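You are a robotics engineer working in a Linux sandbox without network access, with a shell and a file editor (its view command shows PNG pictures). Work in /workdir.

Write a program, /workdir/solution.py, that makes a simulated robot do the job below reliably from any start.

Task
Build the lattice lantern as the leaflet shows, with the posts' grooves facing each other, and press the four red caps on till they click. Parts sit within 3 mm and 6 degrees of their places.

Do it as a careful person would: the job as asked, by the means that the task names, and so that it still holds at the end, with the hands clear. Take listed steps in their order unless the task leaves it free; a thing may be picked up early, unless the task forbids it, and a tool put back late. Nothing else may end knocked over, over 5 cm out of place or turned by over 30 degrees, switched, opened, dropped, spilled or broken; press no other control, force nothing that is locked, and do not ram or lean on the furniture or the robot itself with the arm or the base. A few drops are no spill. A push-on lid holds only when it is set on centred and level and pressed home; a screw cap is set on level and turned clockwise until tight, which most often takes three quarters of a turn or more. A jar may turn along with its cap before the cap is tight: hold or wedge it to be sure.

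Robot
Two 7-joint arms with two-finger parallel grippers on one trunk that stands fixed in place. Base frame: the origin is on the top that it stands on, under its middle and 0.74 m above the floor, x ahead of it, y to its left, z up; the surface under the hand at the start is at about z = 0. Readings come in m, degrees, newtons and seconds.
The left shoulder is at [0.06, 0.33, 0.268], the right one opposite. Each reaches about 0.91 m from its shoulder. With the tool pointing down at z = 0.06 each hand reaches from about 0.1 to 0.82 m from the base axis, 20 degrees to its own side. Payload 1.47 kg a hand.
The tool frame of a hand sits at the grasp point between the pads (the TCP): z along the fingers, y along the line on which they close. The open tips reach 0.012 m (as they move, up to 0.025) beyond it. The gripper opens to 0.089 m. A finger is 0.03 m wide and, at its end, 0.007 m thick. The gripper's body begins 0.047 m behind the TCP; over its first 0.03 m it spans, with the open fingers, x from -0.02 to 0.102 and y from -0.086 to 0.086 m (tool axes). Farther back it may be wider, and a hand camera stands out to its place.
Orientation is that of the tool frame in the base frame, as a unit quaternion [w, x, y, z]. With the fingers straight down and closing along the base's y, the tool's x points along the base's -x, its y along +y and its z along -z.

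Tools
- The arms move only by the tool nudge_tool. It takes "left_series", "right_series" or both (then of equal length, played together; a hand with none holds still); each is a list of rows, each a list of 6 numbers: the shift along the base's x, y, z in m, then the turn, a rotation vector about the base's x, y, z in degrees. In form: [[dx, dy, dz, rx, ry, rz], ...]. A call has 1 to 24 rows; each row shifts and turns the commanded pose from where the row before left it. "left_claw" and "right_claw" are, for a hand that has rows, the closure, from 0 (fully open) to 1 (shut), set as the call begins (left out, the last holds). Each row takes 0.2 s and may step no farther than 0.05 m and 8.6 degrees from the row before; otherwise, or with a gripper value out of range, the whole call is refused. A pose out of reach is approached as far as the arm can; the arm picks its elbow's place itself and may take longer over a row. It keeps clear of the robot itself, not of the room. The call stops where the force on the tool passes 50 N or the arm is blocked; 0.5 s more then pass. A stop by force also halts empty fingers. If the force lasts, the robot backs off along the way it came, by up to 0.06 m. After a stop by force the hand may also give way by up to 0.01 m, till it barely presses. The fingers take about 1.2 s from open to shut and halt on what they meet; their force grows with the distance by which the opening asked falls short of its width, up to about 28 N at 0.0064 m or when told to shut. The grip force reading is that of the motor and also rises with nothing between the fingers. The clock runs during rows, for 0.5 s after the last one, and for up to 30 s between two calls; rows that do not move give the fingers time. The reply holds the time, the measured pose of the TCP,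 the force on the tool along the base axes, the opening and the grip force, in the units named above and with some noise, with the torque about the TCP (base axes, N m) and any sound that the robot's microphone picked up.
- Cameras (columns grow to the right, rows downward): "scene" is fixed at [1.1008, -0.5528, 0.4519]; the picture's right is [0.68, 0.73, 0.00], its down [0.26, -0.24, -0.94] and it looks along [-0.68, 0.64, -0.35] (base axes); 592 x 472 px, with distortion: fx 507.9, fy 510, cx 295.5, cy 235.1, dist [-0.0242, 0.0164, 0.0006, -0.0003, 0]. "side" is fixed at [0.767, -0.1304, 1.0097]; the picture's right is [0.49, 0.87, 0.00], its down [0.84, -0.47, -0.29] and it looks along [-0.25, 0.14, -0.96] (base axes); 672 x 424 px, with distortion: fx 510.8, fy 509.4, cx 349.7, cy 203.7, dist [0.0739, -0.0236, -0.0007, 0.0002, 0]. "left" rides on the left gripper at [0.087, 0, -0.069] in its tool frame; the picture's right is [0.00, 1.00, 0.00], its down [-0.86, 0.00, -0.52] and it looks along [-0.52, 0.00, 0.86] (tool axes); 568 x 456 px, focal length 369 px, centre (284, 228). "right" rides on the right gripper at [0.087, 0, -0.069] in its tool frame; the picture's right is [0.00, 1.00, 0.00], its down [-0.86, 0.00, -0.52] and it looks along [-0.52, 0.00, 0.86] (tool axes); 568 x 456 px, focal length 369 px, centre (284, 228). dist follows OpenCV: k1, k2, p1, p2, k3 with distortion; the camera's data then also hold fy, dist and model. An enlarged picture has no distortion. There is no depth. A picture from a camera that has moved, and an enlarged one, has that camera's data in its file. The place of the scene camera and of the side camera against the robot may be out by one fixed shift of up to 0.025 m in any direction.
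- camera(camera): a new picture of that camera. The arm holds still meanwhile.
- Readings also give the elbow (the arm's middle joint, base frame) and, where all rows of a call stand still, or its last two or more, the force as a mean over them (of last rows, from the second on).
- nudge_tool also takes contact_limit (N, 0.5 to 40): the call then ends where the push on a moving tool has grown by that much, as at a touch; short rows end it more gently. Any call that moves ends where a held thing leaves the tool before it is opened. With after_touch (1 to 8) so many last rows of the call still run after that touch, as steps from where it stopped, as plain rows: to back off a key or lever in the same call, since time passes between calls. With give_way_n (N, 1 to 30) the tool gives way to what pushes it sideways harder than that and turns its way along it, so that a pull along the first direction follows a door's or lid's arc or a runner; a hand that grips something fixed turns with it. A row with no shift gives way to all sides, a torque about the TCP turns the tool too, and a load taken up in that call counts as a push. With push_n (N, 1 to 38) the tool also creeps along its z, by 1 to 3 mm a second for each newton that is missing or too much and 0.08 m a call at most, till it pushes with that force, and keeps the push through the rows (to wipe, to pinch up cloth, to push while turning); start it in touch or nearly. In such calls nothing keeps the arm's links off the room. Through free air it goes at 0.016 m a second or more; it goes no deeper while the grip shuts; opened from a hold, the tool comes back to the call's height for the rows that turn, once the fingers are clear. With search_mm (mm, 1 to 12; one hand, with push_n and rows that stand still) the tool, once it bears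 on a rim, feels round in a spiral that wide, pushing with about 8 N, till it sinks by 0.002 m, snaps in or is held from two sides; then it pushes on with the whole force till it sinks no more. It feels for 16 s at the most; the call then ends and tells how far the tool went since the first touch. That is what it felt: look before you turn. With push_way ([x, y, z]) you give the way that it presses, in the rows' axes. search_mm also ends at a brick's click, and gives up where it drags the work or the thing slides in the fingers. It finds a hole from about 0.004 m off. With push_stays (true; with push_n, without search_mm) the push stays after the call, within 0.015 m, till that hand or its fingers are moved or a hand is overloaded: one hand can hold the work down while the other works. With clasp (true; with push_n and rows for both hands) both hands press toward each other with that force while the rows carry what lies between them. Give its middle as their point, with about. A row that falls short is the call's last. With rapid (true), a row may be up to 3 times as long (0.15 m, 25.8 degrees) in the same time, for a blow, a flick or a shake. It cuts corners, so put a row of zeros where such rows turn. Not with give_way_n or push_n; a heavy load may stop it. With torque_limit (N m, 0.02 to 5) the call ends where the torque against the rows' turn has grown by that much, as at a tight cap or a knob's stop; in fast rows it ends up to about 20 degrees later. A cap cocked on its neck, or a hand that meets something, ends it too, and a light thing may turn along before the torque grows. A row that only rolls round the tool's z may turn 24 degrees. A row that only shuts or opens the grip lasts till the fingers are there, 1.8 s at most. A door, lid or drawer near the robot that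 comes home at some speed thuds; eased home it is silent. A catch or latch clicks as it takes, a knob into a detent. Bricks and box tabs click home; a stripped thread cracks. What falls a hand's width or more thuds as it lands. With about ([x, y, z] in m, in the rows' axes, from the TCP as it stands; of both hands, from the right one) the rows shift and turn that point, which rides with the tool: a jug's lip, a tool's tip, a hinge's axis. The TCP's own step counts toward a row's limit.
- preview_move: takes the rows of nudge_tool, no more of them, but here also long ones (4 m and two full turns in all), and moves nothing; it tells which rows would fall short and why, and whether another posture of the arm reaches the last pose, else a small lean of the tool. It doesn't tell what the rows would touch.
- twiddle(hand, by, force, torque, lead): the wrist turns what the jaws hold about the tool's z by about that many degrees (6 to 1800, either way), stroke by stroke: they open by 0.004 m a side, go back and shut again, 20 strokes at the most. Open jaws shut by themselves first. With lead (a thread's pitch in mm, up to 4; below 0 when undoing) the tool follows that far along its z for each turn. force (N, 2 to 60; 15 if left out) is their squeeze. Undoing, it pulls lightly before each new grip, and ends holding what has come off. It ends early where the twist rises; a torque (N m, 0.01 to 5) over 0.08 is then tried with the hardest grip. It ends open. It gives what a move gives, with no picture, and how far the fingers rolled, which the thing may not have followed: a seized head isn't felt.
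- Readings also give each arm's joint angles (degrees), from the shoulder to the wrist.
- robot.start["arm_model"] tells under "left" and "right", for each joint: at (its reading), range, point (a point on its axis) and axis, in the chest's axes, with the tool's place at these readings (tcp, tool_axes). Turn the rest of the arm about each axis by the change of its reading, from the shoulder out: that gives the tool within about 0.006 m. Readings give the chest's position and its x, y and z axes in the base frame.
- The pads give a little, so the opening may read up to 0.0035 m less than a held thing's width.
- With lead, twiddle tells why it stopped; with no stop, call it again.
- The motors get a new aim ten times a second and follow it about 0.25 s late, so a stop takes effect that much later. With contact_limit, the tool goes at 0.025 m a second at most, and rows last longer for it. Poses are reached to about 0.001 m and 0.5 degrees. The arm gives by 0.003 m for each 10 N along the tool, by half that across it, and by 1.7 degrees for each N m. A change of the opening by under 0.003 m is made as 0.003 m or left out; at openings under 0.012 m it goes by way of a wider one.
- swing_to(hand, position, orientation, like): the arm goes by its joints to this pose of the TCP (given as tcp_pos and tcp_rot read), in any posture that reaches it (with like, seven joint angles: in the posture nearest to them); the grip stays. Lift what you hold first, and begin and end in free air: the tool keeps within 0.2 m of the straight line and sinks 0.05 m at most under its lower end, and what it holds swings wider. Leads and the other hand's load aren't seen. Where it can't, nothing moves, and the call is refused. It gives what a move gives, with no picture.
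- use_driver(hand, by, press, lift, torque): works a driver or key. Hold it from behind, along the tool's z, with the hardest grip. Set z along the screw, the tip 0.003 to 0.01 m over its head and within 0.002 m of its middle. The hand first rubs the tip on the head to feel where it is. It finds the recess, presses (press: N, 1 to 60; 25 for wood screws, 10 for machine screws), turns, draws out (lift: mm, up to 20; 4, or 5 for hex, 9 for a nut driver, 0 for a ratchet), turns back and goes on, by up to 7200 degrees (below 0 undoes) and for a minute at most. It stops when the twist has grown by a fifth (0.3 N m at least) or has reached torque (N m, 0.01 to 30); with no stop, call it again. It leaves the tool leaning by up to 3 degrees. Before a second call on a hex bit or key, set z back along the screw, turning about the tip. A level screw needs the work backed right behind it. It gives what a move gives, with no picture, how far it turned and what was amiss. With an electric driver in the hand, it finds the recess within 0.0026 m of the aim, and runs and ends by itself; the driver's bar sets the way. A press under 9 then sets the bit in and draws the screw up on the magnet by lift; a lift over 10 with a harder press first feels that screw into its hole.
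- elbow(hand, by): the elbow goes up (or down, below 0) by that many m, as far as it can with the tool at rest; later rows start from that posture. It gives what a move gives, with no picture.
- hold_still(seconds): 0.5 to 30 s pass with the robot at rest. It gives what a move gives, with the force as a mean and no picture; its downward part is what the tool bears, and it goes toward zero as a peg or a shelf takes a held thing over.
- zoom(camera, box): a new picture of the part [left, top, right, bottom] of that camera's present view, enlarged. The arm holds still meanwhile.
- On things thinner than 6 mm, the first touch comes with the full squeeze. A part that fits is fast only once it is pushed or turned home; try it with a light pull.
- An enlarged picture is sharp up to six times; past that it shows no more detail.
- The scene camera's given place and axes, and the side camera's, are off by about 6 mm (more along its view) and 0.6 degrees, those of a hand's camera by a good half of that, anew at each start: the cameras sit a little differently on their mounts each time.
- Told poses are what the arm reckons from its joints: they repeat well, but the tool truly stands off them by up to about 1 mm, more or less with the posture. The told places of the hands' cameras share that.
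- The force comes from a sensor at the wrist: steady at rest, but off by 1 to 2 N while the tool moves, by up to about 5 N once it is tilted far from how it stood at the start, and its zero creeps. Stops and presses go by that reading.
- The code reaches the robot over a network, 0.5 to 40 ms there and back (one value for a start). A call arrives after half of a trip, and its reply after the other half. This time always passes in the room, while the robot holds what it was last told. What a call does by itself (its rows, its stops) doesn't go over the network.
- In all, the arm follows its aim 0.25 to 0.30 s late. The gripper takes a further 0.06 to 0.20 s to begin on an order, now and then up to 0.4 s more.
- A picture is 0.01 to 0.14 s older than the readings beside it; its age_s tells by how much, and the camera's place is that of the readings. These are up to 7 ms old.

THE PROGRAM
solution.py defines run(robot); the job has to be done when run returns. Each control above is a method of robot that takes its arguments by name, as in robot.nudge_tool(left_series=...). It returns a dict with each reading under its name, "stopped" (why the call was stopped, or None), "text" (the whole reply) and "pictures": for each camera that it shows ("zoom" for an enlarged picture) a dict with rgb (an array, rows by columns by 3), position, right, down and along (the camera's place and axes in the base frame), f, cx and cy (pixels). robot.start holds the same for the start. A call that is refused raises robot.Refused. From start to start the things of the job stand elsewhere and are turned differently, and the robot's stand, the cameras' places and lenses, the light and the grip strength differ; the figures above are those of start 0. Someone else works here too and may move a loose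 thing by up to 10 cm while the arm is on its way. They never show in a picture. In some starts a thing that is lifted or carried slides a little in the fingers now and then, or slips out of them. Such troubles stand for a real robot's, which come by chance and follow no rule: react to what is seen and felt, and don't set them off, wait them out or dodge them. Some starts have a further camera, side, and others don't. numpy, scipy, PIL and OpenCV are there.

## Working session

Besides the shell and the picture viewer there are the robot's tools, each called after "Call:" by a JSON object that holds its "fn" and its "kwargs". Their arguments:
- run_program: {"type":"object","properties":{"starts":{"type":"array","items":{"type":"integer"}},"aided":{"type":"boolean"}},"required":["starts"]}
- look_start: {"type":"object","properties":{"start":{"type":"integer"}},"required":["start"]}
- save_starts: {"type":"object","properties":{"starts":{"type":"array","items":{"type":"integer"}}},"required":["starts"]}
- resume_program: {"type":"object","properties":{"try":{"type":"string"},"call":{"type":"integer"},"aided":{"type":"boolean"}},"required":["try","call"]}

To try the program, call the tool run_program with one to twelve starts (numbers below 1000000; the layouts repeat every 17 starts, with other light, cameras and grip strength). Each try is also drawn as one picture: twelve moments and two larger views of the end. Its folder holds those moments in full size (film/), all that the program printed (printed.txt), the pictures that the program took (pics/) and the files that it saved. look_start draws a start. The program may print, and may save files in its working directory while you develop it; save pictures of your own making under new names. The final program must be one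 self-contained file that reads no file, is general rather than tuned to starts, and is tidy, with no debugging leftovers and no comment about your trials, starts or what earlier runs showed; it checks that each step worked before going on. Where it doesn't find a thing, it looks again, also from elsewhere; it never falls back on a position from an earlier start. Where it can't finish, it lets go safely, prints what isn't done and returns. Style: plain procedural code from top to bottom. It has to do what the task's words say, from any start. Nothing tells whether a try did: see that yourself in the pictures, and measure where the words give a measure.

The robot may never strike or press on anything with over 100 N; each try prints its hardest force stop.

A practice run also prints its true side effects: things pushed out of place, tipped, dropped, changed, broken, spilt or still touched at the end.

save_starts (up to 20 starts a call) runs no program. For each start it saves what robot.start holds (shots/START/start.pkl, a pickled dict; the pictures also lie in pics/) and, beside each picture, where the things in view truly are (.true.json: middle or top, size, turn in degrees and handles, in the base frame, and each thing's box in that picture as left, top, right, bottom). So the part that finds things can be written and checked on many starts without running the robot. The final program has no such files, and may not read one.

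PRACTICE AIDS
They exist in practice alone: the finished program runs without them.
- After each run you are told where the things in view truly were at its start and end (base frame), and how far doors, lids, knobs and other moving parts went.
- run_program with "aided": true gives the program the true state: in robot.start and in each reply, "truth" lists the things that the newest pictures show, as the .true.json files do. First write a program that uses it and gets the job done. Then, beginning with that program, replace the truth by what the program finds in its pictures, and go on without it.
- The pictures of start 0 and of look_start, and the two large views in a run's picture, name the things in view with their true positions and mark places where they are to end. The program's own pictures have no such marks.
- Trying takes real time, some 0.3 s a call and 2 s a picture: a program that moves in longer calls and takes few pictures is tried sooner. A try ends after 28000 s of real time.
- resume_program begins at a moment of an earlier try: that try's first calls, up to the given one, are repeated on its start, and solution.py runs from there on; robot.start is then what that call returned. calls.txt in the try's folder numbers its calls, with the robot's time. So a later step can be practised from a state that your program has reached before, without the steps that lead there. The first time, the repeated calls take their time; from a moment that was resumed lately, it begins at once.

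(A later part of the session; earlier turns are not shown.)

```bash
cd /workdir && cat src/00_head.py src/10_kin.py
```

```text
"""Builds the lattice lantern of the leaflet with two arms and their hand cameras.

Each part is found by its colour, measured by fitting its edges to two close pictures, gripped, measured again in
the hand, felt into its seat and checked there. Poses are 4 x 4 matrices in the base frame; lengths are in metres
and angles in degrees unless said otherwise.
"""
from contextlib import contextmanager, suppress
from itertools import product, takewhile

import cv2
import numpy as np
from numpy.linalg import inv, norm
from scipy.optimize import least_squares, linear_sum_assignment
from scipy.spatial import ConvexHull, KDTree
from scipy.spatial.transform import Rotation

HANDS = ("left", "right")
ELBOW_BENT = 44           # joint 4 stays above this; with the arm straighter, the elbow wanders
FULL_OPENING = 0.0888
REST = np.array([-33, -33, 30, 80, 16, 105, -10])      # of the left arm; the right one is its mirror image
BACK = 0.09               # the hand looks at a part from this far behind its grip
HOVER = 0.055             # a held part waits this far above its seat's mouth
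SAG = 0.025               # a held part may have slid down this far in the fingers
RELEASE = 0.006           # the fingers open by at least this much to let go
DETOUR = 20               # what laying a part down on the way costs in a plan
STIFFNESS = 3300          # newtons for each metre that the arm gives
MAT_TOP = 0.012
MAT_HALF = np.array([0.165, 0.4])
TABLE = np.array([[-0.3, -0.47], [0.19, 0.46]])      # about the mat's middle: where a part's middle is safe on the table
WALLS = (0.70, 0.65)      # from the mat's middle to the window sills behind it and to its left

COUNTS = dict(frame=1, base=1, post=4, panel=4, leaflet=1, roof=1, cup=1, rail=4, candle=1, cap=4)
ROUND = ("cup", "candle", "cap")
LEANING = (4, 4, 5, 20, 20, 8)      # how far off (mm, degrees) a part may be that leans on something

# Where a part is tried beside its seat's middle, in units of the seat's play: one row for each new measurement.
TRIALS = [[(0, 0), (0, 1), (0, -1), (1, 0), (-1, 0)],
          [(0, 0), (1, 1), (-1, -1), (1, -1), (-1, 1)],
          [(0, 0), (0, 2), (0, -2), (2, 0), (-2, 0)]]

# The leaflet's steps. For each: the first seat in the base's frame (the others are quarter turns of it), how deep the
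# seat is, how far the part may drop into it, the turn that leaves the part as it was, and what it is fitted to.
STEPS = dict(cup=dict(at=(0, 0, 0.026), depth=0.008, play=0.0012, drop=0.004, same=30, host="base"),
             candle=dict(at=(0, 0, 0.039), depth=0.011, play=0.0015, drop=0.008, same=30, host="cup"),
             post=dict(at=(-0.054, -0.054, 0.026), depth=0.019, play=0.0012, drop=0, same=360, host="base"),
             panel=dict(at=(0, -0.054, 0.026), depth=0.118, play=0.0007, drop=0.02, same=180, host="post"),
             rail=dict(at=(0, -0.054, 0.123), depth=0.021, play=0.0007, drop=0.012, same=180, host="post"),
             frame=dict(at=(0, 0, 0.144), depth=0.021, play=0.0015, drop=0, same=90, host="post"),
             cap=dict(at=(-0.054, -0.054, 0.154), depth=0.011, play=0.0012, drop=0.006, same=15, host="post"),
             roof=dict(at=(0, 0, 0.146), depth=0.008, play=0.002, drop=0, same=90, host="frame"))

# Where parts are gripped, in mm: the axis that the fingers close along (r: any radius), the width there, the point
# between the pads, how far the tips reach past that point, and how far to a side the pads may sit. Best first.
GRIPS = dict(cup=[("r", 50.8, (0, 0, 18), (12, 7), (0,))],
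             candle=[("r", 38, (0, 0, 25), (10, 6), (0,))],
             post=[(axis, 20, (0, 0, 92), (14, 8), (0,)) for axis in "xy"],
             panel=[("y", 6, (0, 0, 86), (24, 11), (0,))],
             rail=[("y", 12.8, (x, 0, 12), (9, 6), (0,)) for x in (0, 24, -24)]
             + [("z", 20, (x, 0, 10), (4.4, 1), (0,)) for x in (0, 24, -24)],
             frame=[("y", 42, (0, 55, 5), (3.3,), (0,))],
             cap=[("r", 20.4, (0, 0, 8), (8, 5), (0, 10, -10))],
             roof=[("r", 20.8, (0, 0, 36), (9,), (0,))])

STAR = np.r_[np.eye(3), -np.eye(3)]
TOLD_MOUNT = np.array([[0, -0.8559, -0.5171, 0.087], [1, 0, 0, 0], [0, -0.5171, 0.8559, -0.069], [0, 0, 0, 1]])

# Balls that cover the left arm: its link, and the place from the shoulder with all joints at zero.
BALL = 0.05
ARM_BALLS = np.array([[0, 0, -0.056, 0], [1, 0, -0.055, 0.06], [1, 0, -0.04, 0.13], [1, 0, 0, 0.12], [1, 0, 0, 0.19],
                      [2, 0.02, 0, 0.25], [2, 0.053, 0.05, 0.293], [2, 0.053, -0.05, 0.293], [3, 0.02, 0.04, 0.35],
                      [3, 0.02, -0.04, 0.35], [3, -0.015, 0, 0.41], [3, -0.025, 0, 0.48], [4, -0.025, 0, 0.56],
                      [4, -0.025, 0.05, 0.635], [4, -0.025, -0.05, 0.635], [5, -0.06, 0, 0.65], [5, -0.1, 0, 0.66]])

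# Colours as log(red / green), log(blue / green) and log brightness, less the mat's: in light, in shade, tolerance.
COLOURS = dict(mat=((0.0, 0.0, 0.3), (0.02, 0.0, -0.8), 0.06),
               white=((0.17, 0.01, 1.0), (0.135, -0.04, -0.2), 0.045),
               maple=((0.18, -0.05, 1.0), (0.225, -0.165, -0.1), 0.058),
               oak=((0.285, -0.23, 0.6), (0.33, -0.33, -0.6), 0.06),
               walnut=((0.28, -0.04, -0.1), (0.44, -0.19, -1.3), 0.08),
               cherry=((0.51, -0.25, 0.3), (0.59, -0.36, -0.9), 0.09),
               red=((0.7, -0.02, 0.1), (1.15, -0.14, -1.2), 0.17))

ARMS = {}                 # hand -> kinematic model, camera mount and what it holds
TONES = {}                # camera -> the mat's colour as it sees it
SHAPES = {}               # kind of part -> geometry
PARTS = []                # what has been found: kind, pose and, once it is built in, its seat
ROOM = {}                 # the mat, the racks and the height maps that motions are checked against
NOW = {}                  # the robot and its newest readings


# ---------------------------------------------------------------- poses (4 x 4 matrices, metres, degrees)

def unit(v):
    v = np.asarray(v, float)
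    return v / np.maximum(np.linalg.norm(v, axis=-1, keepdims=True), 1e-12)


def shift(x=0.0, y=0.0, z=0.0):
    pose = np.eye(4)
    pose[:3, 3] = x, y, z
    return pose


def turn(axis, degrees):
    pose = np.eye(4)
    axis = np.eye(3)["xyz".index(axis)] if isinstance(axis, str) else unit(axis)
    pose[:3, :3] = Rotation.from_rotvec(axis * np.radians(degrees)).as_matrix()
    return pose


def twist(step):
    """The pose that shifts by step[:3] and turns by the rotation vector step[3:] (radians)."""
    pose = shift(*step[:3])
    pose[:3, :3] = Rotation.from_rotvec(step[3:]).as_matrix()
    return pose


def untwist(pose):
    return np.r_[pose[:3, 3], Rotation.from_matrix(pose[:3, :3]).as_rotvec()]


def carry(pose, points):
    return np.asarray(points, float) @ pose[:3, :3].T + pose[:3, 3]


def gap(a, b):
    """Distance and angle between two poses."""
    step = untwist(inv(a) @ b)
    return norm(step[:3]), np.degrees(norm(step[3:]))


def heading(pose):
    return np.degrees(np.arctan2(pose[1, 0], pose[0, 0]))


def pointing(yaw, pitch=0.0):
    """Fingers down and the camera looking towards yaw; a pitch above 0 lifts the camera over the fingers."""
    return turn("z", yaw) @ turn("y", 180 + pitch)


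# ---------------------------------------------------------------- the arms' kinematics

def chain(arm, joints):
    """For each row of joint angles: the motions of the seven links, then the tool's pose."""
    angles = np.radians(np.atleast_2d(joints))
    links = np.empty((len(angles), 8, 4, 4))
    pose = np.eye(4)
    for j, cross in enumerate(arm["cross"]):
        a = angles[:, j, None, None]
        pose = pose @ (np.eye(4) + np.sin(a) * cross + (1 - np.cos(a)) * (cross @ cross))
        links[:, j] = pose
    links[:, 7] = pose @ arm["tool"]
    return links


def screws(axis, point):
    cross = np.zeros((7, 4, 4))
    cross[:, :3, :3] = np.cross(np.eye(3), axis[:, None])
    cross[:, :3, 3] = np.cross(point, axis)
    return cross


def read_arm(start, hand):
    """The arm's model in the base frame, restated for all joints at zero and counted about +y and +z."""
    told = start["arm_model"][hand]
    chest = shift(*start["chest position"])
    chest[:3, :3] = np.transpose(start["chest axes"])
    tcp = shift(*told["tcp"])
    tcp[:3, :3] = Rotation.from_matrix(np.transpose(told["tool_axes"])).as_matrix()
    point, axis = carry(chest, told["point"]), unit(told["axis"]) @ chest[:3, :3].T
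    links = chain(dict(cross=screws(axis, point), tool=chest @ tcp), -np.array(told["at"]))[0]
    point = np.array([carry(links[j], point[j]) for j in range(7)])
    axis = np.einsum("jab,jb->ja", links[:7, :3, :3], axis)
    sign = np.sign(axis.sum(axis=1))
    axis *= sign[:, None]
    side = 1 if hand == "left" else -1
    return dict(sign=sign, range=np.sort(told["range"] * sign[:, None]), tool=links[7], point=point, axis=axis,
                cross=screws(axis, point), side=side, rest=REST * side ** np.arange(1, 8),
                balls=ARM_BALLS[:, 1:] * [1, side, 1] + point[0])


def first_guess(hand, poses, roll, wrist_side):
    """Elbow-up joint angles for each tool pose, with the upper arm rolled and the wrist bent to one side."""
    arm = ARMS[hand]
    wrist = poses[:, :3, 3] - 0.25 * poses[:, :3, 2] - arm["point"][0]
    joints = np.tile([0.0, 10, roll, 100, 0, 0, 0], (len(poses), 1))
    joints[:, 0] = np.degrees(np.arctan2(wrist[:, 1], wrist[:, 0])) - 0.8 * roll
    rest = np.swapaxes(chain(arm, joints)[:, 3, :3, :3], 1, 2) @ poses[:, :3, :3] @ arm["tool"][:3, :3].T
    joints[:, 4] = np.degrees(np.arctan2(wrist_side * rest[:, 1, 2], wrist_side * rest[:, 0, 2]))
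    joints[:, 5] = np.degrees(np.arccos(np.clip(rest[:, 2, 2], -1, 1))) * wrist_side
    joints[:, 6] = np.degrees(np.arctan2(wrist_side * rest[:, 2, 1], -wrist_side * rest[:, 2, 0]))
    return (solve_arm(hand, poses, joints)[0] + 180) % 360 - 180


def solve_arm(hand, poses, guess):
    """Joint angles near a guess for each tool pose, and the degrees left to the nearest limit (below 0: no reach)."""
    arm = ARMS[hand]
    poses = np.reshape(poses, (-1, 4, 4))
    joints = np.array(np.broadcast_to(guess, (len(poses), 7)), float)
    free = [0, 1, 3, 4, 5, 6]
    unsolved = np.arange(len(poses))
    for _ in range(16):
        links = chain(arm, joints[unsolved])
        reached, goal = links[:, 7], poses[unsolved]
        error = np.c_[goal[:, :3, 3] - reached[:, :3, 3],
                      0.3 * Rotation.from_matrix(goal[:, :3, :3] @ np.swapaxes(reached[:, :3, :3], 1, 2)).as_rotvec()]
        far = norm(error, axis=1) > 1e-4
        unsolved, links, error = unsolved[far], links[far], error[far]
        if not len(unsolved):
            break
        axes = np.einsum("njab,jb->nja", links[:, :7, :3, :3], arm["axis"])
        points = np.einsum("njab,jb->nja", links[:, :7, :3, :3], arm["point"]) + links[:, :7, :3, 3]
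        slopes = np.concatenate([np.cross(axes, links[:, 7:, :3, 3] - points), 0.3 * axes], axis=2)[:, free]
        step = np.linalg.solve(slopes @ np.swapaxes(slopes, 1, 2) + 1e-4 * np.eye(6), slopes @ error[..., None])[..., 0]
        step *= np.minimum(1, 0.35 / np.abs(step).max(axis=1, keepdims=True))
        joints[np.ix_(unsolved, free)] += np.degrees(step)
    spare = np.minimum(joints - arm["range"][:, 0], arm["range"][:, 1] - joints).min(axis=1) - 8
    spare = np.min([spare, joints[:, 1] + 60, joints[:, 3] - ELBOW_BENT, 160 - joints[:, 3],
                    np.abs(joints[:, 5]) - 12], axis=0)
    spare[unsolved] = -1
    return joints, spare
```

```bash
cd /workdir && cat src/20_shapes.py src/30_fit.py
```

```text
# ---------------------------------------------------------------- shapes of the parts (given in mm)

def square(hx, hy=None, x=0, y=0):
    return np.array([[1, 1], [-1, 1], [-1, -1], [1, -1]]) * [hx, hy or hx] + [x, y]


def disc(r, x=0, y=0):
    a = np.arange(32) * np.pi / 16
    return np.c_[x + r * np.cos(a), y + r * np.sin(a)]


def loft(*levels):
    """Rings of corners (height, outline), from the bottom up."""
    return np.array([np.c_[ring, np.full(len(ring), z)] for z, ring in levels], float) / 1000


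def prism(ring, bottom, top):
    return loft((bottom, ring), (top, ring))


def lathe(*profile):
    return loft(*[(z, disc(r)) for z, r in profile])


def edges(rings, skip=()):
    """Rows of (start, end, the two faces' normals); a clockwise outline is a hole. Skips the rings named."""
    ahead = np.roll(rings, -1, axis=1)
    sides = unit(np.cross(ahead[:-1] - rings[:-1], rings[1:] - rings[:-1]))
    up = np.broadcast_to([0.0, 0, 1], rings[:1].shape)
    faces = np.concatenate([-up, sides, up])
    level = np.stack([rings, ahead, faces[:-1], faces[1:]], axis=2)
    upright = np.stack([rings[:-1], rings[1:], np.roll(sides, 1, axis=1), sides], axis=2)
    return np.concatenate([np.delete(level, list(skip), axis=0), upright]).reshape(-1, 4, 3)


def rim(ring, bottom, top, level=1):
    """The edge of a hole's mouth: at its top (level 1) or bottom (0)."""
    return edges(prism(ring[::-1], bottom, top), skip=[1 - level])[:len(ring)]


def hull(corners):
    """The planes (normal, offset) that bound a convex body."""
    return np.unique(ConvexHull(corners.reshape(-1, 3)).equations.round(6) + 0.0, axis=0)


def skin(rings, spacing):
    """Points all over a convex loft."""
    corners = rings.reshape(-1, 3)
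    points = []
    for a, b, c in corners[ConvexHull(corners).simplices]:
        n = int(max(norm(b - a), norm(c - a), norm(c - b)) / spacing * 2) + 1
        i, j = np.triu_indices(n + 1)
        points.append(a + np.outer(i / n, b - a) + np.outer(1 - j / n, c - a))
    points = np.concatenate([corners] + points)
    return points[np.unique(np.round(points / spacing), axis=0, return_index=True)[1]]


def border(half, bottom, top):
    """Points round an upright rectangle that faces x."""
    corners = np.array([[0, half, bottom], [0, half, top], [0, -half, top], [0, -half, bottom]]) / 1000
    return np.linspace(corners, np.roll(corners, 1, axis=0), 12, endpoint=False).reshape(-1, 3)


def shape(bodies, lines=None, rounding=0.0, colour=None):
    """A part: convex bodies that hide and block things, and points along the edges that a camera sees."""
    lines = np.concatenate([edges(b) for b in bodies] if lines is None else lines)
    length = norm(lines[:, 1] - lines[:, 0], axis=1)
    count = np.ceil(length / max(0.001, length.max() / 100)).astype(int)
    line = np.repeat(np.arange(len(lines)), count)
    part_way = np.concatenate([(np.arange(n) + 0.5) / n for n in count])
    corners = np.concatenate([b.reshape(-1, 3) for b in bodies])
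    middle = (corners.min(axis=0) + corners.max(axis=0)) / 2
    return dict(point=lines[line, 0] + part_way[:, None] * (lines[line, 1] - lines[line, 0]),
                way=((lines[:, 1] - lines[:, 0]) / count[:, None])[line], faces=lines[line, 2:],
                sharp=np.einsum("ij,ij->i", lines[line, 2], lines[line, 3]) < 0.8,
                rounding=rounding / 1000, colour=colour, bodies=bodies, corners=corners, middle=middle,
                radius=norm(corners - middle, axis=1).max(),
                hulls=[hull(b[:, ::2] if b.shape[1] > 16 else b) for b in bodies],
                skin=np.concatenate([skin(b, max(0.004, length.max() / 30)) for b in bodies]))


def make_shapes():
    corners = square(54)
    base, peg = prism(square(76), 0, 26), lathe((26, 5), (32.8, 5), (34, 3.9))
    bars = [prism(square(*b), 0, 10) for b in ((76, 21, 0, 55), (76, 21, 0, -55), (21, 34, 55, 0), (21, 34, -55, 0))]
    section = np.array([[10, 10], [3.7, 10], [3.7, 5], [-3.7, 5], [-3.7, 10], [-10, 10],
                        [-10, -10], [10, -10], [10, -3.7], [5, -3.7], [5, 3.7], [10, 3.7]])
    tenon = loft((-19, square(3.7)), (-16.5, square(5)), (0, square(5)))
    pin = lathe((118, 4), (136.5, 4), (139, 2.4))
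    plan = np.array([[48.5, 3], [43.7, 3], [43.7, 6.4], [-43.7, 6.4], [-43.7, 3], [-48.5, 3]])
    bowl, foot = lathe((3, 19.8), (11.5, 25.4), (24, 25.4)), lathe((0, 19.8), (3, 19.8))
    wax, flame = lathe((0, 17.8), (1.5, 19), (30, 19), (31.7, 18.4), (32.7, 17.2), (33, 16)), lathe((33, 3.3), (37, 4.5), (49, 0.8))
    collar = lathe((0, 9.3), (1.8, 10.2), (13, 10.2), (15, 8.3))
    dome = lathe((15, 8.3), (18, 8.9), (21, 7.8), (25, 5.3), (27, 2.5), (27.5, 0.8))
    plug = loft((0, square(31.3)), (2.5, square(33.3)), (8, square(33.3)))
    hip = loft((8, square(39)), (12, square(39)), (23.2, square(11)))
    neck, knob = lathe((23.2, 7), (28, 7)), lathe((28, 7), (30, 10.4), (41.5, 10.4), (45, 6))
    board, lean = prism(square(1.5, 210, -1.5), 2, 315), turn("y", -28.7)
    SHAPES.update(
        base=shape([base, peg], [edges(base)] + [rim(square(5.2, 5.2, *c), 0, 26) for c in corners], 0.4, "oak"),
        frame=shape(bars, [edges(prism(square(76), 0, 10)), rim(square(34), 0, 10), rim(square(34), 0, 10, 0)]
                    + [rim(disc(4.75, *c), 0, 10) for c in corners], 0.4, "oak"),
        post=shape([prism(square(10), 0, 118), tenon, pin],
                   [edges(prism(section, 0, 118)), edges(tenon, [1, 2]), edges(pin, [0, 1])], 0.4, "walnut"),
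        panel=shape([prism(square(48.5, 3), 0, 97)], None, 0.5, "cherry"),
        rail=shape([prism(square(43.7, 6.4), 0, 20), prism(square(48.5, 3), 0, 20)],
                   [edges(prism(np.r_[plan, -plan], 0, 20))], 0.7, "maple"),
        cup=shape([bowl, foot], [edges(bowl, [0]), edges(foot, [1]), rim(disc(19.8), 0, 24)], 0.4, "red"),
        candle=shape([wax, flame], [edges(wax, [3, 4, 5]), edges(flame, [0, 1])], 0.0, "white"),
        cap=shape([collar, dome], [edges(collar, [1, 2]), edges(dome, range(6)), rim(disc(4.5), 0, 9, 0)], 0.0, "red"),
        roof=shape([hip, plug, neck, knob], [edges(hip), edges(plug, [1, 2]), edges(knob, [0, 1, 2, 3])], 0.0, "walnut"),
        leaflet=shape([carry(lean, board)], [carry(lean, edges(board))], 0.0, "white"))
    SHAPES["leaflet"].update(inner=carry(lean, border(202, 10, 307)), beside=carry(lean, border(222, -12, 327)))
    SHAPES["candle"].update(middle=np.array([0, 0, 0.0165]), radius=0.033)
    SHAPES["panel"].update(inner=carry(turn("z", 90), border(45.5, 3, 94)))
    up, side, lying = np.eye(4), turn("x", 90), turn("y", 90)
    rests = dict(base=[(up, 90, 0)], frame=[(up, 90, 0)], post=[(up, 1, 0), (lying, 360, 0.2)],
                 panel=[(turn("z", 90), 1, 0), (side, 90, 0.3)], rail=[(up, 180, 0), (side, 180, 0.05)],
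                 cup=[(up, 1, 0), (side @ side, 1, 0.1), (lying, 360, 0.1)], candle=[(up, 1, 0), (lying, 360, 0.1)],
                 cap=[(lying, 360, 0), (up, 1, 0.1)], roof=[(up, 90, 0), (turn("y", 135), 360, 0.2)],
                 leaflet=[(up, 360, 0)])
    for kind, form in SHAPES.items():
        tilt = 1 if kind in ("base", "leaflet") else 3 if kind in ("frame", "post", "panel") else 9
        form.update(rests=rests[kind], doubt=(3, 3, 4, tilt, tilt, 4) if kind != "leaflet" else (10, 10, 2, 1, 1, 3))
    SHAPES["groove"] = shape(SHAPES["post"]["bodies"], [edges(prism(section, 0, 118), [0])[[8, 9, 10, 20, 23]]], 0.4, "walnut")
    SHAPES["post rack"] = shape([prism(square(27, 16), 0, 23), prism(square(30, 39), 0, 4)])
    SHAPES["panel rack"] = shape([prism(square(15, 41), 0, 24), prism(square(24, 52), 0, 4)])


def finger_tip(width):
    """How far the finger tips reach beyond the TCP at this opening."""
    return np.sqrt(0.0547 ** 2 - (width / 2 - 0.01) ** 2) - 0.0297


def hand_boxes(width):
    """The gripper at this opening as boxes (low corner, high corner) in the tool frame; the pads come first."""
    y, z = width / 2, finger_tip(width)
    sides = [([-0.016, y, z - 0.040], [0.016, y + 0.007, z]),
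             ([-0.010, y, z - 0.040], [0.010, y + 0.0135, z - 0.009]),
             ([-0.014, y + 0.001, -0.050], [0.014, y + 0.022, z - 0.038]),
             ([-0.010, y + 0.001, -0.055], [0.010, y + 0.037, z - 0.050]),
             ([-0.008, 0.040, -0.090], [0.008, 0.054 + 0.74 * y, z - 0.060])]
    boxes = [box for low, high in sides
             for box in ((low, high), ([low[0], -high[1], low[2]], [high[0], -low[1], high[2]]))]
    return np.array(boxes + [([-0.029, -0.053, -0.085], [0.029, 0.053, -0.045]),
                             ([-0.039, -0.052, -0.190], [0.039, 0.052, -0.085]),
                             ([-0.058, -0.017, -0.120], [-0.030, 0.017, -0.075]),
                             ([0.071, -0.015, -0.098], [0.112, 0.015, -0.060]),
                             ([0.030, -0.006, -0.128], [0.090, 0.006, -0.085])])


def box_corners(boxes):
    pick = np.array(list(np.ndindex(2, 2, 2)))
    return boxes[:, pick, np.arange(3)]


# ---------------------------------------------------------------- fitting a part's edges to pictures

def project(view, points):
    """Pixels (column, row) and depths of points."""
    local = (points - view["pose"][:3, 3]) @ view["pose"][:3, :3]
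    depth = np.maximum(local[..., 2], 1e-3)
    return local[..., :2] / depth[..., None] * view["f"] + view["centre"], depth


def sample(image, pixels, outside=0):
    pixels = np.clip(pixels, -1e4, 1e4).astype(np.float32)
    flat = pixels.reshape(-1, 2)
    rows = np.pad(flat, ((0, -len(flat) % 1024), (0, 0))).reshape(-1, 1024, 2)
    values = cv2.remap(image, rows, None, cv2.INTER_LINEAR, borderValue=(outside,) * 4)
    return values.reshape((-1,) + image.shape[2:])[:len(flat)].reshape(pixels.shape[:-1] + image.shape[2:])


def hidden(eye, points, form, pose, margin):
    """Which points the body hides from the eye, when it is grown by margin."""
    eye, points = carry(inv(pose), eye), carry(inv(pose), points)
    ray = eye - points
    along = np.clip(np.einsum("ij,ij->i", form["middle"] - points, ray) / (ray ** 2).sum(axis=1), 0, 1)
    near = np.flatnonzero(norm(points + along[:, None] * ray - form["middle"], axis=1) < form["radius"] + 0.002)
    result = np.zeros(len(points), bool)
    for planes in form["hulls"] if len(near) else []:
        slope = ray[near] @ planes[:, :3].T
        at = (margin - points[near] @ planes[:, :3].T - planes[:, 3]) / np.where(np.abs(slope) < 1e-9, 1e-9, slope)
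        enter = np.where(slope <= -1e-9, at, 0).max(axis=1)
        result[near] |= np.maximum(enter, 0) < np.where(slope > -1e-9, at, 1).min(axis=1)
    return result


def visible_edges(view, items, others, most=400):
    """Evenly spread edge points that this view sees: places, outward normals in the picture, and which are outlines."""
    eye = view["pose"][:3, 3]
    found = []
    for number, (kind, pose) in enumerate(items):
        form = SHAPES[kind]
        sight = unit(carry(inv(pose), eye) - form["point"])
        front = np.einsum("ijk,ik->ij", form["faces"], sight) > 0
        outline = front[:, 0] != front[:, 1]
        use = outline | (form["sharp"] & front[:, 0])
        way, sight, outline, faces = form["way"][use], sight[use], outline[use], form["faces"][use]
        across = unit(np.cross(way, sight))
        out = faces.sum(axis=1)
        across *= np.where(np.einsum("ij,ij->i", across, out) < 0, -1, 1)[:, None]
        inset = out / (1 + np.maximum(np.einsum("ij,ij->i", faces[:, 0], faces[:, 1]), 0))[:, None]
        points = form["point"][use] + form["rounding"] * (np.where(outline[:, None], across, unit(out)) - inset)
        turned = pose[:3, :3].T
        found.append(np.c_[carry(pose, points), way @ turned, across @ turned, outline, np.full(len(way), number),
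                           carry(pose, form["point"][use])])
    found = np.concatenate(found)
    pixels, depth = project(view, found[:, :3])
    keep = (depth > 0.03) & (sample(view["clear"], pixels) > 0.99)
    found, pixels = found[keep], pixels[keep]
    way = project(view, found[:, :3] + found[:, 3:6])[0] - pixels
    run = np.cumsum(norm(way, axis=1))
    keep = np.diff(run // max(3.0, run[-1] / most), prepend=-1) > 0 if len(run) else []
    found, pixels, way = found[keep], pixels[keep], way[keep]
    keep = np.ones(len(found), bool)
    for kind, pose in items:
        keep &= ~hidden(eye, found[:, 11:], SHAPES[kind], pose, -0.00015)
    for kind, pose in others:
        keep &= ~hidden(eye, found[:, 11:] + 0.002 * unit(eye - found[:, 11:]), SHAPES[kind], pose, 0.0007)
    found, pixels, way = found[keep], pixels[keep], unit(way[keep])
    normal = way[:, ::-1] * [1, -1]
    outward = project(view, found[:, :3] + 1e-4 * found[:, 6:9])[0] - pixels
    normal *= np.where(np.einsum("ij,ij->i", normal, outward) < 0, -1, 1)[:, None]
    return found[:, :3], pixels, normal, found[:, 9] > 0, found[:, 10].astype(int)


def edge_evidence(view, items, others, pivot, reach):
    """For each visible edge point: how it moves with the pose, and the colour steps found across it."""
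    points, pixels, normal, outline, item = visible_edges(view, items, others)
    if not len(points):
        return None
    depth = project(view, points)[1]
    pull = np.c_[normal * view["f"], -np.einsum("ij,ij->i", normal, pixels - view["centre"])] / depth[:, None]
    pull = pull @ view["pose"][:3, :3].T @ pivot[:3, :3]
    slopes = np.c_[pull, np.cross(carry(inv(pivot), points), pull)]
    line = pixels[:, None] + np.arange(-reach - 2, reach + 3)[:, None] * normal[:, None]
    beside = normal[:, None, ::-1] * [1, -1]
    colours = sum(sample(view["image"], line + k * beside) for k in (-2, -1, 0, 1, 2)) / 5
    step = norm(colours[:, 2:] - colours[:, :-2], axis=2)
    before, here, after = step[:, :-2], step[:, 1:-1], step[:, 2:]
    contrast = here / (colours[:, 2:-2].mean(axis=2) + 40)
    peak = (here > before) & (here >= after) & (contrast > 0.035) & (sample(view["clear"], line[:, 2:-2]) > 0.99)
    strength = peak * contrast / (contrast + 0.1)
    for number, (kind, _) in enumerate(items):
        mine = outline & (item == number)
        if mine.any():
            match = sample(likeness(view, SHAPES[kind]["colour"]), line[mine])
            strength[mine] *= 0.6 + 0.4 * (match[:, :-4] - match[:, 4:])
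    strength[~outline] *= 0.7
    offset = np.arange(-reach, reach + 1) + 0.5 * (after - before) / np.maximum(2 * here - before - after, 1e-6) * peak
    return slopes, strength, offset, outline, depth / view["f"]


def gather_evidence(views, items, others, pivot, reach):
    found = [edge_evidence(view, items, others + view["held"], pivot, reach) for view in views]
    found = [f for f in found if f is not None]
    return [np.concatenate(column) for column in zip(*found)] if found else None


def search_step(slopes, strength, spread, offset, rng):
    """The step of the pose, within its spread, that lays most edge points on colour steps."""
    reach = strength.shape[1] // 2
    places = np.arange(-reach, reach + 1)
    rows = np.arange(len(slopes)) * len(places) + reach
    best, scale = np.zeros((1, 6)), 1.0
    for _ in range(7):
        width = np.maximum(norm(slopes * spread, axis=1) * scale * 0.9, 1.5)
        ramp = places * 0.5 / width[:, None]
        smooth = np.maximum(np.maximum.accumulate(strength + ramp, axis=1) - ramp,
                            np.maximum.accumulate((strength - ramp)[:, ::-1], axis=1)[:, ::-1] + ramp)
        tries = np.r_[best, best[rng.integers(len(best), size=500)] + rng.normal(size=(500, 6)) * spread * scale]
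        moved = np.rint(np.clip(tries @ slopes.T, -reach, reach)).astype(int)
        score = smooth.ravel()[moved + rows].mean(axis=1) - 0.004 * (((tries + offset) / spread) ** 2).sum(axis=1)
        best, scale = tries[np.argsort(-score)[:6]], scale * 0.6
    return best[0]


def fit(views, items, others, spread, pivot=None):
    """Moves the items (kind, pose) as one rigid thing, about a pivot, until their edges lie on the pictures' edges.

    spread is how far off they may be: three shifts in mm and three turns in degrees, in the pivot's axes.
    Returns the motion, the share of the outline that the pictures bear out, and the motion's information matrix.
    """
    if pivot is None:
        pivot = shift(*np.mean([carry(pose, SHAPES[kind]["middle"]) for kind, pose in items], axis=0))
    spread = np.r_[np.array(spread[:3]) / 1000, np.radians(spread[3:])]
    rng = np.random.default_rng(0)
    state = np.eye(4)
    size = max(SHAPES[kind]["radius"] for kind, _ in items)
    scale = max(view["f"] / norm(view["pose"][:3, 3] - pivot[:3, 3]) for view in views)
    wide = int(np.clip(2.5 * scale * (spread[:3].max() + size * spread[3:].max()), 8, 90))
    for stage in range(5):
        motion = pivot @ state @ inv(pivot)
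        evidence = gather_evidence(views, [(kind, motion @ pose) for kind, pose in items], others, pivot,
                                   (wide, max(wide // 2, 8), 5, 4, 4)[stage])
        if evidence is None or len(evidence[0]) < 12:
            return np.eye(4), 0.0, np.diag(spread ** -2.0)
        slopes, strength, offset, outline, pixel = evidence
        if stage < 2:
            some = slice(None, None, len(slopes) // 400 + 1)
            step = search_step(slopes[some], strength[some], spread * (1, 0.3)[stage], untwist(state) * (1, 0.3)[stage], rng)
        else:
            step, rows = np.zeros(6), np.arange(len(slopes))
            for _ in range(4):
                slack = np.maximum(0.00025 / pixel, 1.0) * (1.6, 1.1, 0.8)[stage - 2]
                miss = offset - (slopes @ step)[:, None]
                weight = strength / (1 + (miss / slack[:, None]) ** 2) ** 2
                nearest = weight.argmax(axis=1)
                weight, miss = weight[rows, nearest], miss[rows, nearest]
                information = (slopes.T * weight) @ slopes + np.diag(spread ** -2.0)
                step += np.linalg.solve(information, slopes.T @ (weight * miss) - (untwist(state) + step) / spread ** 2)
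        state = twist(step) @ state
    agreed = (weight > 0.04) & (np.abs(miss) < np.maximum(0.0005 / pixel, 1.2))
    return pivot @ state @ inv(pivot), (agreed & outline).sum() / (outline.sum() + 5), information
```

```bash
cd /workdir && cat src/35_detect.py src/40_room.py
```

```text
# ---------------------------------------------------------------- finding parts by colour

def tones(image):
    return np.log(cv2.GaussianBlur(image, (0, 0), 0.9) + 4) @ np.float32([[1, 0, 1 / 3], [-1, -1, 1 / 3], [0, 1, 1 / 3]])


def greenish(tone):
    return (tone[..., 0] < -0.1) & (np.abs(tone[..., 1]) < 0.12) & (tone[..., 2] > 3.6)


def mat_tone(images):
    """The mat's colour in a camera's pictures; other colours are judged against it."""
    tone = np.concatenate([tones(np.float32(image))[::4, ::4].reshape(-1, 3) for image in images])
    return np.median(tone[greenish(tone)], axis=0)


def likeness(view, colour):
    """For each pixel, from 0 to 1, how much it looks like this colour."""
    if colour not in view:
        light, shade, tolerance = COLOURS[colour]
        scale = np.float32([1, 1, 0.07]) / tolerance
        off = (tones(view["image"]) - TONES[view["camera"]] - np.float32(light)) * scale
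        way = np.float32(np.subtract(shade, light)) * scale
        off -= np.clip(off @ way / (way @ way), 0, 1)[..., None] * way
        view[colour] = 1 / (1 + np.einsum("ijk,ijk->ij", off, off) ** 3)
        if colour == "white":
            view[colour][(view["image"].min(axis=2) > 215) & (np.ptp(view["image"], axis=2) < 25)] = 1
    return view[colour]


def ground(points, margin=0.0):
    """The height of the mat, grown by margin, or of the table under points."""
    local = (points[..., :2] - ROOM["mat"][:2, 3]) @ ROOM["mat"][:2, :2]
    return MAT_TOP * (np.abs(local) < MAT_HALF + margin).all(axis=-1)


def grid(centre, half, cell):
    """Points on the table, in rows along x, that cover a rectangle about a pose."""
    x, y = np.meshgrid(np.arange(-half[0], half[0], cell), np.arange(-half[1], half[1], cell), indexing="ij")
    return carry(centre, np.stack([x, y, 0 * x], axis=2)) * [1, 1, 0]


def find_mat(views, near, doubt, yaws):
    """The mat's pose (its y along the long side), looked for within doubt of a pose and at these turns from it."""
    cell = doubt / 30
    size = tuple(np.rint(2 * MAT_HALF[::-1] / cell).astype(int))
    greens = [np.float32(greenish(tones(view["image"]))) * view["clear"] for view in views]
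    best = (0, None)
    for yaw in yaws:
        points = grid(near @ turn("z", yaw), MAT_HALF + doubt, cell) + [0, 0, MAT_TOP]
        seen = np.max([sample(green, project(view, points)[0]) for view, green in zip(views, greens)], axis=0)
        score = cv2.blur(seen, size, borderType=cv2.BORDER_CONSTANT)
        score -= 0.5 * cv2.blur(seen, (size[0] + 4, size[1] + 4), borderType=cv2.BORDER_CONSTANT)
        if score.max() > best[0]:
            middle = points[score > score.max() - 1e-4].mean(axis=0)
            best = (score.max(), shift(*middle[:2]) @ turn("z", heading(near) + yaw))
    return best[1] if best[0] > 0.08 else None


def outside(kind, points):
    """About how far points (in the part's frame) lie outside the part; below 0 inside it."""
    return np.min([(points @ planes[:, :3].T + planes[:, 3]).max(axis=-1) for planes in SHAPES[kind]["hulls"]], axis=0)


def resting(kind, tilt):
    """The part turned by tilt and set down with its middle over the origin."""
    middle, low = carry(tilt, SHAPES[kind]["middle"]), carry(tilt, SHAPES[kind]["corners"])[:, 2].min()
    return shift(-middle[0], -middle[1], -low) @ tilt


def probes(kind, up):
    """Points just inside a part, and points just beside it when its direction up is upright."""
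    form, rng = SHAPES[kind], np.random.default_rng(0)
    points = rng.choice(form["skin"], 3000) + rng.normal(size=(3000, 3)) * max(0.004, form["radius"] / 30)
    shaded = hidden(10 * up, points, form, np.eye(4), 0.003) | hidden(-10 * up, points, form, np.eye(4), 0.003)
    return form.get("inner", points[outside(kind, points) < -0.0012][:48]), form.get("beside", points[~shaded][:48])


def occupancy(views, colour, points, free):
    """From 0 to 1, how far the views that see these points agree that the colour is there."""
    total, count, least = np.zeros((3,) + points.shape[:-1], np.float32)
    for view, clear in zip(views, free):
        pixels = project(view, points)[0]
        match, clear = sample(likeness(view, colour), pixels), sample(clear, pixels)
        total, count, least = total + match * clear, count + clear, np.maximum(least, (1 - match) * clear)
    return np.where(count > 0.5, (total / np.maximum(count, 0.5) + 1 - least) / 2, 0.25).astype(np.float32)


def silhouette(view, items):
    mask = np.zeros(view["clear"].shape, np.uint8)
    for kind, pose in items:
        for body in SHAPES[kind]["bodies"]:
            pixels, depth = project(view, carry(pose, body.reshape(-1, 3)))
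            if depth.min() > 0.01:
                cv2.fillConvexPoly(mask, cv2.convexHull(np.rint(pixels).astype(np.int32)), 1)
    return mask


def openings(views, kind, others, height=0.0):
    """For each view, the pixels left free by the fingers, by other parts of this one's colour and by higher ones."""
    others = [(k, pose) for k, pose in others if SHAPES[k]["colour"] == SHAPES[kind]["colour"]
              or (k != "leaflet" and carry(pose, SHAPES[k]["middle"])[2] > max(0.055, height + 0.02))]
    return [view["clear"] * (1 - cv2.dilate(silhouette(view, others + view["held"]), np.ones((3, 3), np.uint8)))
            for view in views]


def colour_score(views, kind, pose, free):
    """How much of the part's colour the views show within its outline, less half of that just around it."""
    sums = np.zeros((2, 2))
    for view, clear in zip(views, free):
        inner = silhouette(view, [(kind, pose)])
        around = cv2.dilate(inner, np.ones((11, 11), np.uint8)) - cv2.dilate(inner, np.ones((5, 5), np.uint8))
        for row, mask in zip(sums, (inner, around)):
            row += cv2.mean(likeness(view, SHAPES[kind]["colour"]) * clear, mask)[0] * mask.sum(), np.vdot(mask, clear)
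    return np.dot(sums[:, 0] / (sums[:, 1] + 20), [1, -0.5])


def candidates(views, kind, free, centre, half, most):
    """Rough poses of a part at rest within a rectangle: the best for each way that it can lie, and how odd that is."""
    cell = max(0.002, SHAPES[kind]["radius"] / 35)
    points = grid(centre, np.add(half, SHAPES[kind]["radius"]), cell)
    points[..., 2] = ground(points)
    rows, columns = points.shape[:2]
    pad = int(SHAPES[kind]["radius"] / cell) + 10
    layers, found = {}, []
    for tilt, yaws, oddness in SHAPES[kind]["rests"]:
        rest = resting(kind, tilt)
        inner, beside = probes(kind, rest[2, :3])
        weights = np.r_[np.full(len(inner), 1 / len(inner)), np.full(len(beside), -0.7 / len(beside))]
        yaws = np.arange(0, yaws, np.clip(0.25 / SHAPES[kind]["radius"], 4, 15))
        scores = np.zeros((len(yaws), rows, columns), np.float32)
        for score, yaw in zip(scores, yaws):
            for weight, (x, y, z) in zip(weights, carry(turn("z", yaw) @ rest, np.r_[inner, beside])):
                level, i, j = round(z / 0.008), round(x / cell) + pad, round(y / cell) + pad
                if level not in layers:
                    raised = points + [0, 0, level * 0.008]
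                    layers[level] = np.pad(occupancy(views, SHAPES[kind]["colour"], raised, free), pad)
                score += np.float32(weight) * layers[level][i:i + rows, j:j + columns]
        best = scores.max(axis=0)
        peaks = np.argwhere((best > 0.3) & (best >= cv2.dilate(best, np.ones((11, 11), np.uint8))))
        for i, j in sorted(peaks, key=lambda peak: -best[tuple(peak)])[:most]:
            yaw = heading(centre) + yaws[scores[:, i, j].argmax()]
            both_ways = abs(rest[2, 2]) < 0.1 and kind in ROUND + ("post",)
            found += [(shift(*points[i, j]) @ turn("z", yaw + flip) @ rest, oddness) for flip in (0, 180)[:1 + both_ways]]
    return found


def overlap(a, b):
    """The share of item a that lies inside item b, or close to it if they have the same colour."""
    margin = 0.0025 if SHAPES[a[0]]["colour"] == SHAPES[b[0]]["colour"] else -0.001
    return np.mean(outside(b[0], carry(inv(b[1]) @ a[1], SHAPES[a[0]]["skin"][::5])) < margin)


def turn_grooves(views, pose, others):
    """The post's pose, turned so that its two grooves lie on the sides where the views show their edges."""
    scores = np.zeros(4)
    for side in range(4):
        evidence = gather_evidence(views, [("groove", pose @ turn("z", 90 * side))], others, pose, 4)
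        if evidence:
            _, strength, offset, _, pixel = evidence
            strength = (strength * (np.abs(offset) < np.maximum(0.0005 / pixel, 1)[:, None])).max(axis=1)
            scores[side] = (strength - 0.3).sum() / (len(strength) + 15)
    dbg("   grooves", (scores * 100).round())  #DBG
    return pose @ turn("z", 90 * np.argmax(scores + np.roll(scores, -1)))


def cost_of(choice):
    return choice["cost"]


def scored_fits(views, kind, others, tries, pivot=None):
    """Fits a part from each (pose, spread, handicap). Returns the fits, the best first."""
    heights = [carry(pose, SHAPES[kind]["middle"])[2] for pose, _, _ in tries]
    free, fitted = openings(views, kind, others, min(heights, default=0)), []
    for pose, spread, handicap in tries:
        motion, support, _ = fit(views, [(kind, pose)], others, spread, pivot)
        fitted.append(dict(cost=2 + handicap - support - colour_score(views, kind, motion @ pose, free),
                           pose=motion @ pose, support=support, handicap=handicap))
    return sorted(fitted, key=cost_of)


def find(views, kind, count, others, centre, half, guesses=()):
    """The poses of up to count parts of this kind that the views show within a rectangle, besides the others."""
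    starts = [*guesses, *candidates(views, kind, openings(views, kind, others), centre, half, 2 * count + 2)]
    fitted = scored_fits(views, kind, others, [(pose, SHAPES[kind]["doubt"], oddness) for pose, oddness in starts])
    if kind in STEPS:
        poor = [entry for entry in fitted[:2 * count + 1] if 0.4 < entry["cost"] < 1.5]
        fitted += scored_fits(views, kind, others, [(entry["pose"], LEANING, entry["handicap"] + 0.1) for entry in poor])
    dbg('   scores', kind, [(round(2 - float(f["cost"]), 2), round(f["handicap"], 2)) for f in fitted]) if len(views) < 4 else 0  #DBG
    poses, rivals = [], [item for item in others if item[0] not in (kind + " rack", STEPS.get(kind, {}).get("host"))]
    for entry in sorted(fitted, key=cost_of):
        item = (kind, entry["pose"])
        if entry["cost"] < 1.2 and all(overlap(item, rival) < 0.2 for rival in rivals + [(kind, p) for p in poses]):
            poses.append(entry["pose"])
    return [turn_grooves(views, pose, others) if kind == "post" else pose for pose in poses[:count]]


# ---------------------------------------------------------------- keeping clear of things

def tool(hand):
    w, x, y, z = NOW[hand + "_tcp_rot"]
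    pose = shift(*NOW[hand + "_tcp_pos"])
    pose[:3, :3] = Rotation.from_quat([x, y, z, w]).as_matrix()
    return pose


def joints_now(hand):
    return NOW[hand + "_joint angles"] * ARMS[hand]["sign"]


def other(hand):
    return HANDS[hand == "left"]


def standing(*but):
    """Kind and pose of each known thing that is not in a hand, but for the parts named."""
    left_out = [*but, *(ARMS[hand]["held"] for hand in HANDS)]
    return [(part["kind"], part["pose"]) for part in PARTS if all(part is not p for p in left_out)]


def arm_balls(hand, joints):
    """For each row of joint angles, the middles of balls that cover the arm from the shoulder to the wrist."""
    links = chain(ARMS[hand], joints)[:, ARM_BALLS[:, 0].astype(int)]
    return np.einsum("nkab,kb->nka", links[..., :3, :3], ARMS[hand]["balls"]) + links[..., :3, 3]


def map_room(hand, *but, parked=False):
    """Gathers points on all that this hand and its arm must keep clear of, with the other arm as it is or parked."""
    idle = other(hand)
    joints = ARMS[idle]["rest"] if parked else joints_now(idle)
    column = [np.r_[place, z] for place in ((0.02, 0), ARMS[idle]["point"][0, :2]) for z in np.arange(0, 0.3, 0.05)]
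    mast = [[0.02, 0, z] for z in np.arange(0.3, 0.9, 0.05)]
    balls = np.r_[arm_balls(idle, joints)[0], column, mast]
    ball = BALL * unit([way for way in np.array(list(np.ndindex(3, 3, 3))) - 1 if way.any()])
    gripper = carry(chain(ARMS[idle], joints)[0, 7], box_corners(hand_boxes(FULL_OPENING)))
    ROOM["cloud"] = np.concatenate([carry(pose, SHAPES[kind]["skin"]) for kind, pose in standing(*but)]
                                   + [(balls[:, None] + ball).reshape(-1, 3), gripper.reshape(-1, 3)])
    ROOM["tree"] = KDTree(ROOM["cloud"])


def arm_room(hand, joints):
    """For each row of joint angles, how far the arm stays from things, the table, the walls and its own hand."""
    balls = arm_balls(hand, joints)
    room = ROOM["tree"].query(balls, distance_upper_bound=BALL + 0.04)[0] - BALL
    room = np.minimum(room, balls[..., 2] - BALL - MAT_TOP - 0.01)
    local = carry(inv(ROOM["mat"]), balls)
    room = np.minimum(room, np.minimum(WALLS[0] + local[..., 0], WALLS[1] - local[..., 1]) - BALL).min(axis=1)
    poses = chain(ARMS[hand], joints)[:, 7]
    room = np.minimum(room, norm(poses[:, :2, 3] - ARMS[hand]["point"][0, :2], axis=1) - 0.17)
    if not any(part["kind"] == "leaflet" for part in PARTS):
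        room = np.minimum(room, 0.075 - balls[:, 0, 0])
    return room


def box_room(pose, boxes):
    """How far these boxes stay from things, up to 0.03."""
    points = (ROOM["cloud"] - pose[:3, 3]) @ pose[:3, :3]
    points = points[((points > boxes[:, 0].min(axis=0) - 0.03) & (points < boxes[:, 1].max(axis=0) + 0.03)).all(axis=1)]
    beyond = np.maximum(np.maximum(boxes[:, 0, None] - points, points - boxes[:, 1, None]), 0)
    return np.sqrt(np.einsum("ijk,ijk->ij", beyond, beyond).min(initial=0.03 ** 2))


def floor_room(pose, boxes):
    """How far these boxes stay above the table, the mat and whatever may lie on them unseen."""
    corners = carry(pose, box_corners(boxes))
    return (corners[..., 2] - np.maximum(ground(corners, 0.002), ROOM["unknown up to"])).min()


def part_boxes(kind):
    return np.array([[body.min(axis=(0, 1)), body.max(axis=(0, 1))] for body in SHAPES[kind]["bodies"]])


def hand_room(hand, pose):
    """How far the hand as it is now, and what it holds, would stay from things at this pose."""
    arm, things = ARMS[hand], [(pose, hand_boxes(NOW[hand + "_width"]))]
    if arm["held"]:
        things += [(shift(z=-sag) @ pose @ arm["hold"], part_boxes(arm["held"]["kind"])) for sag in (0, SAG)]
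    rooms = [min(box_room(*thing), floor_room(*thing)) for thing in things]
    return min(*rooms[:2], max(rooms[-1], 0) + 0.008)


def postures(hand, *poses):
    """Finds postures with the arm clear for each of the first poses, and from there for the further ones beside it.

    Returns how awkward each of them is (inf: none was found), and the joint angles for each list of poses.
    """
    arm, poses = ARMS[hand], np.reshape(poses, (len(poses), -1, 4, 4))
    best, cost = np.zeros(poses.shape[:2] + (7,)), np.full(poses.shape[1], np.inf)
    near = (norm(poses[..., :3, 3] - 0.25 * poses[..., :3, 2] - arm["point"][0], axis=2) < 0.76).all(axis=0)
    for roll, wrist_side in ((0, 1), (30, 1), (0, -1), (-30, 1), (60, 1), (30, -1), (-30, -1)):
        found, awkward = best.copy(), np.where(near & (cost > 0.5), abs(roll) / 200 + 0.3 * (wrist_side < 0), np.inf)
        for number, goals in enumerate(poses):
            live = np.flatnonzero(awkward < cost)
            if len(live):
                start = found[0, live] if number else first_guess(hand, goals[live], roll * arm["side"], wrist_side)
                joints, spare = solve_arm(hand, goals[live], start)
                room = np.where((spare > 0) & (np.abs(joints - start).max(axis=1) < 55), arm_room(hand, joints), 0)
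                tight = np.maximum(1 - spare / 20, 0) + np.maximum(1 - room / 0.03, 0) + (joints[:, 4] / 240) ** 2
                found[number, live] = joints
                awkward[live] += np.where(room > 0.01, 0.7 * tight, np.inf)
        better = awkward < cost
        best[:, better], cost[better] = found[:, better], awkward[better]
    return cost, best


def way_clear(hand, start, end):
    """Whether the arm can swing by its joints from one posture to another."""
    count = int(np.abs(end - start).max() / 3) + 3
    joints = np.linspace(start, end, count)
    poses = chain(ARMS[hand], joints)[:, 7]
    arm = arm_room(hand, joints)
    if arm.min() < min(0.008, arm[0] - 0.003, arm[-1] - 0.003):
        return False
    need = min(0.02, 0.8 * hand_room(hand, poses[0]), 0.8 * hand_room(hand, poses[-1]))
    return need > 0.003 and all(hand_room(hand, poses[i]) > need
                                for i in sorted(range(1, count - 1), key=lambda i: abs(i - count / 2)))


def lifted(hand, joints):
    """The same posture with the hand higher: raised straight, or swung up by the shoulder and the elbow."""
    raised, spare = solve_arm(hand, [shift(z=z) @ chain(ARMS[hand], joints)[0, 7] for z in (0.06, 0.12)], joints)
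    shoulder = np.minimum([12, 28, 45], max(joints[1] + 40, 0))
    return [*raised[spare > 0], *(joints - [0, up, 0, all_up - up, 0, 0, 0] for all_up, up in zip((12, 28, 45), shoulder))]


def route(hand, start, end):
    """The postures to swing through to the end one, or None. Ways grow from both ends until two of them meet."""
    arm, rng = ARMS[hand], np.random.default_rng(0)
    if way_clear(hand, start, end):
        return [end]
    ways, plain = ([[start]], [[end]]), [lifted(hand, joints) + [arm["rest"]] for joints in (start, end)]
    for side in (0, 1) * 100:
        way = ways[side][0 if plain[side] else rng.integers(len(ways[side]))]
        stop = plain[side].pop(0) if plain[side] else way[-1] + rng.normal(size=7) * [15, 12, 0, 12, 10, 15, 15]
        pose = chain(arm, stop)[0, 7]
        if (solve_arm(hand, pose, stop)[1][0] > -5 and hand_room(hand, pose) > 0.012 and arm_room(hand, stop)[0] > 0.01
                and way_clear(hand, way[-1], stop)):
            ways[side].append(way + [stop])
            for meeting in ways[1 - side][:8]:
                if way_clear(hand, stop, meeting[-1]):
                    first, second = (way + [stop], meeting)[::1 - 2 * side]
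                    return first[1:] + second[::-1]
    return None
```

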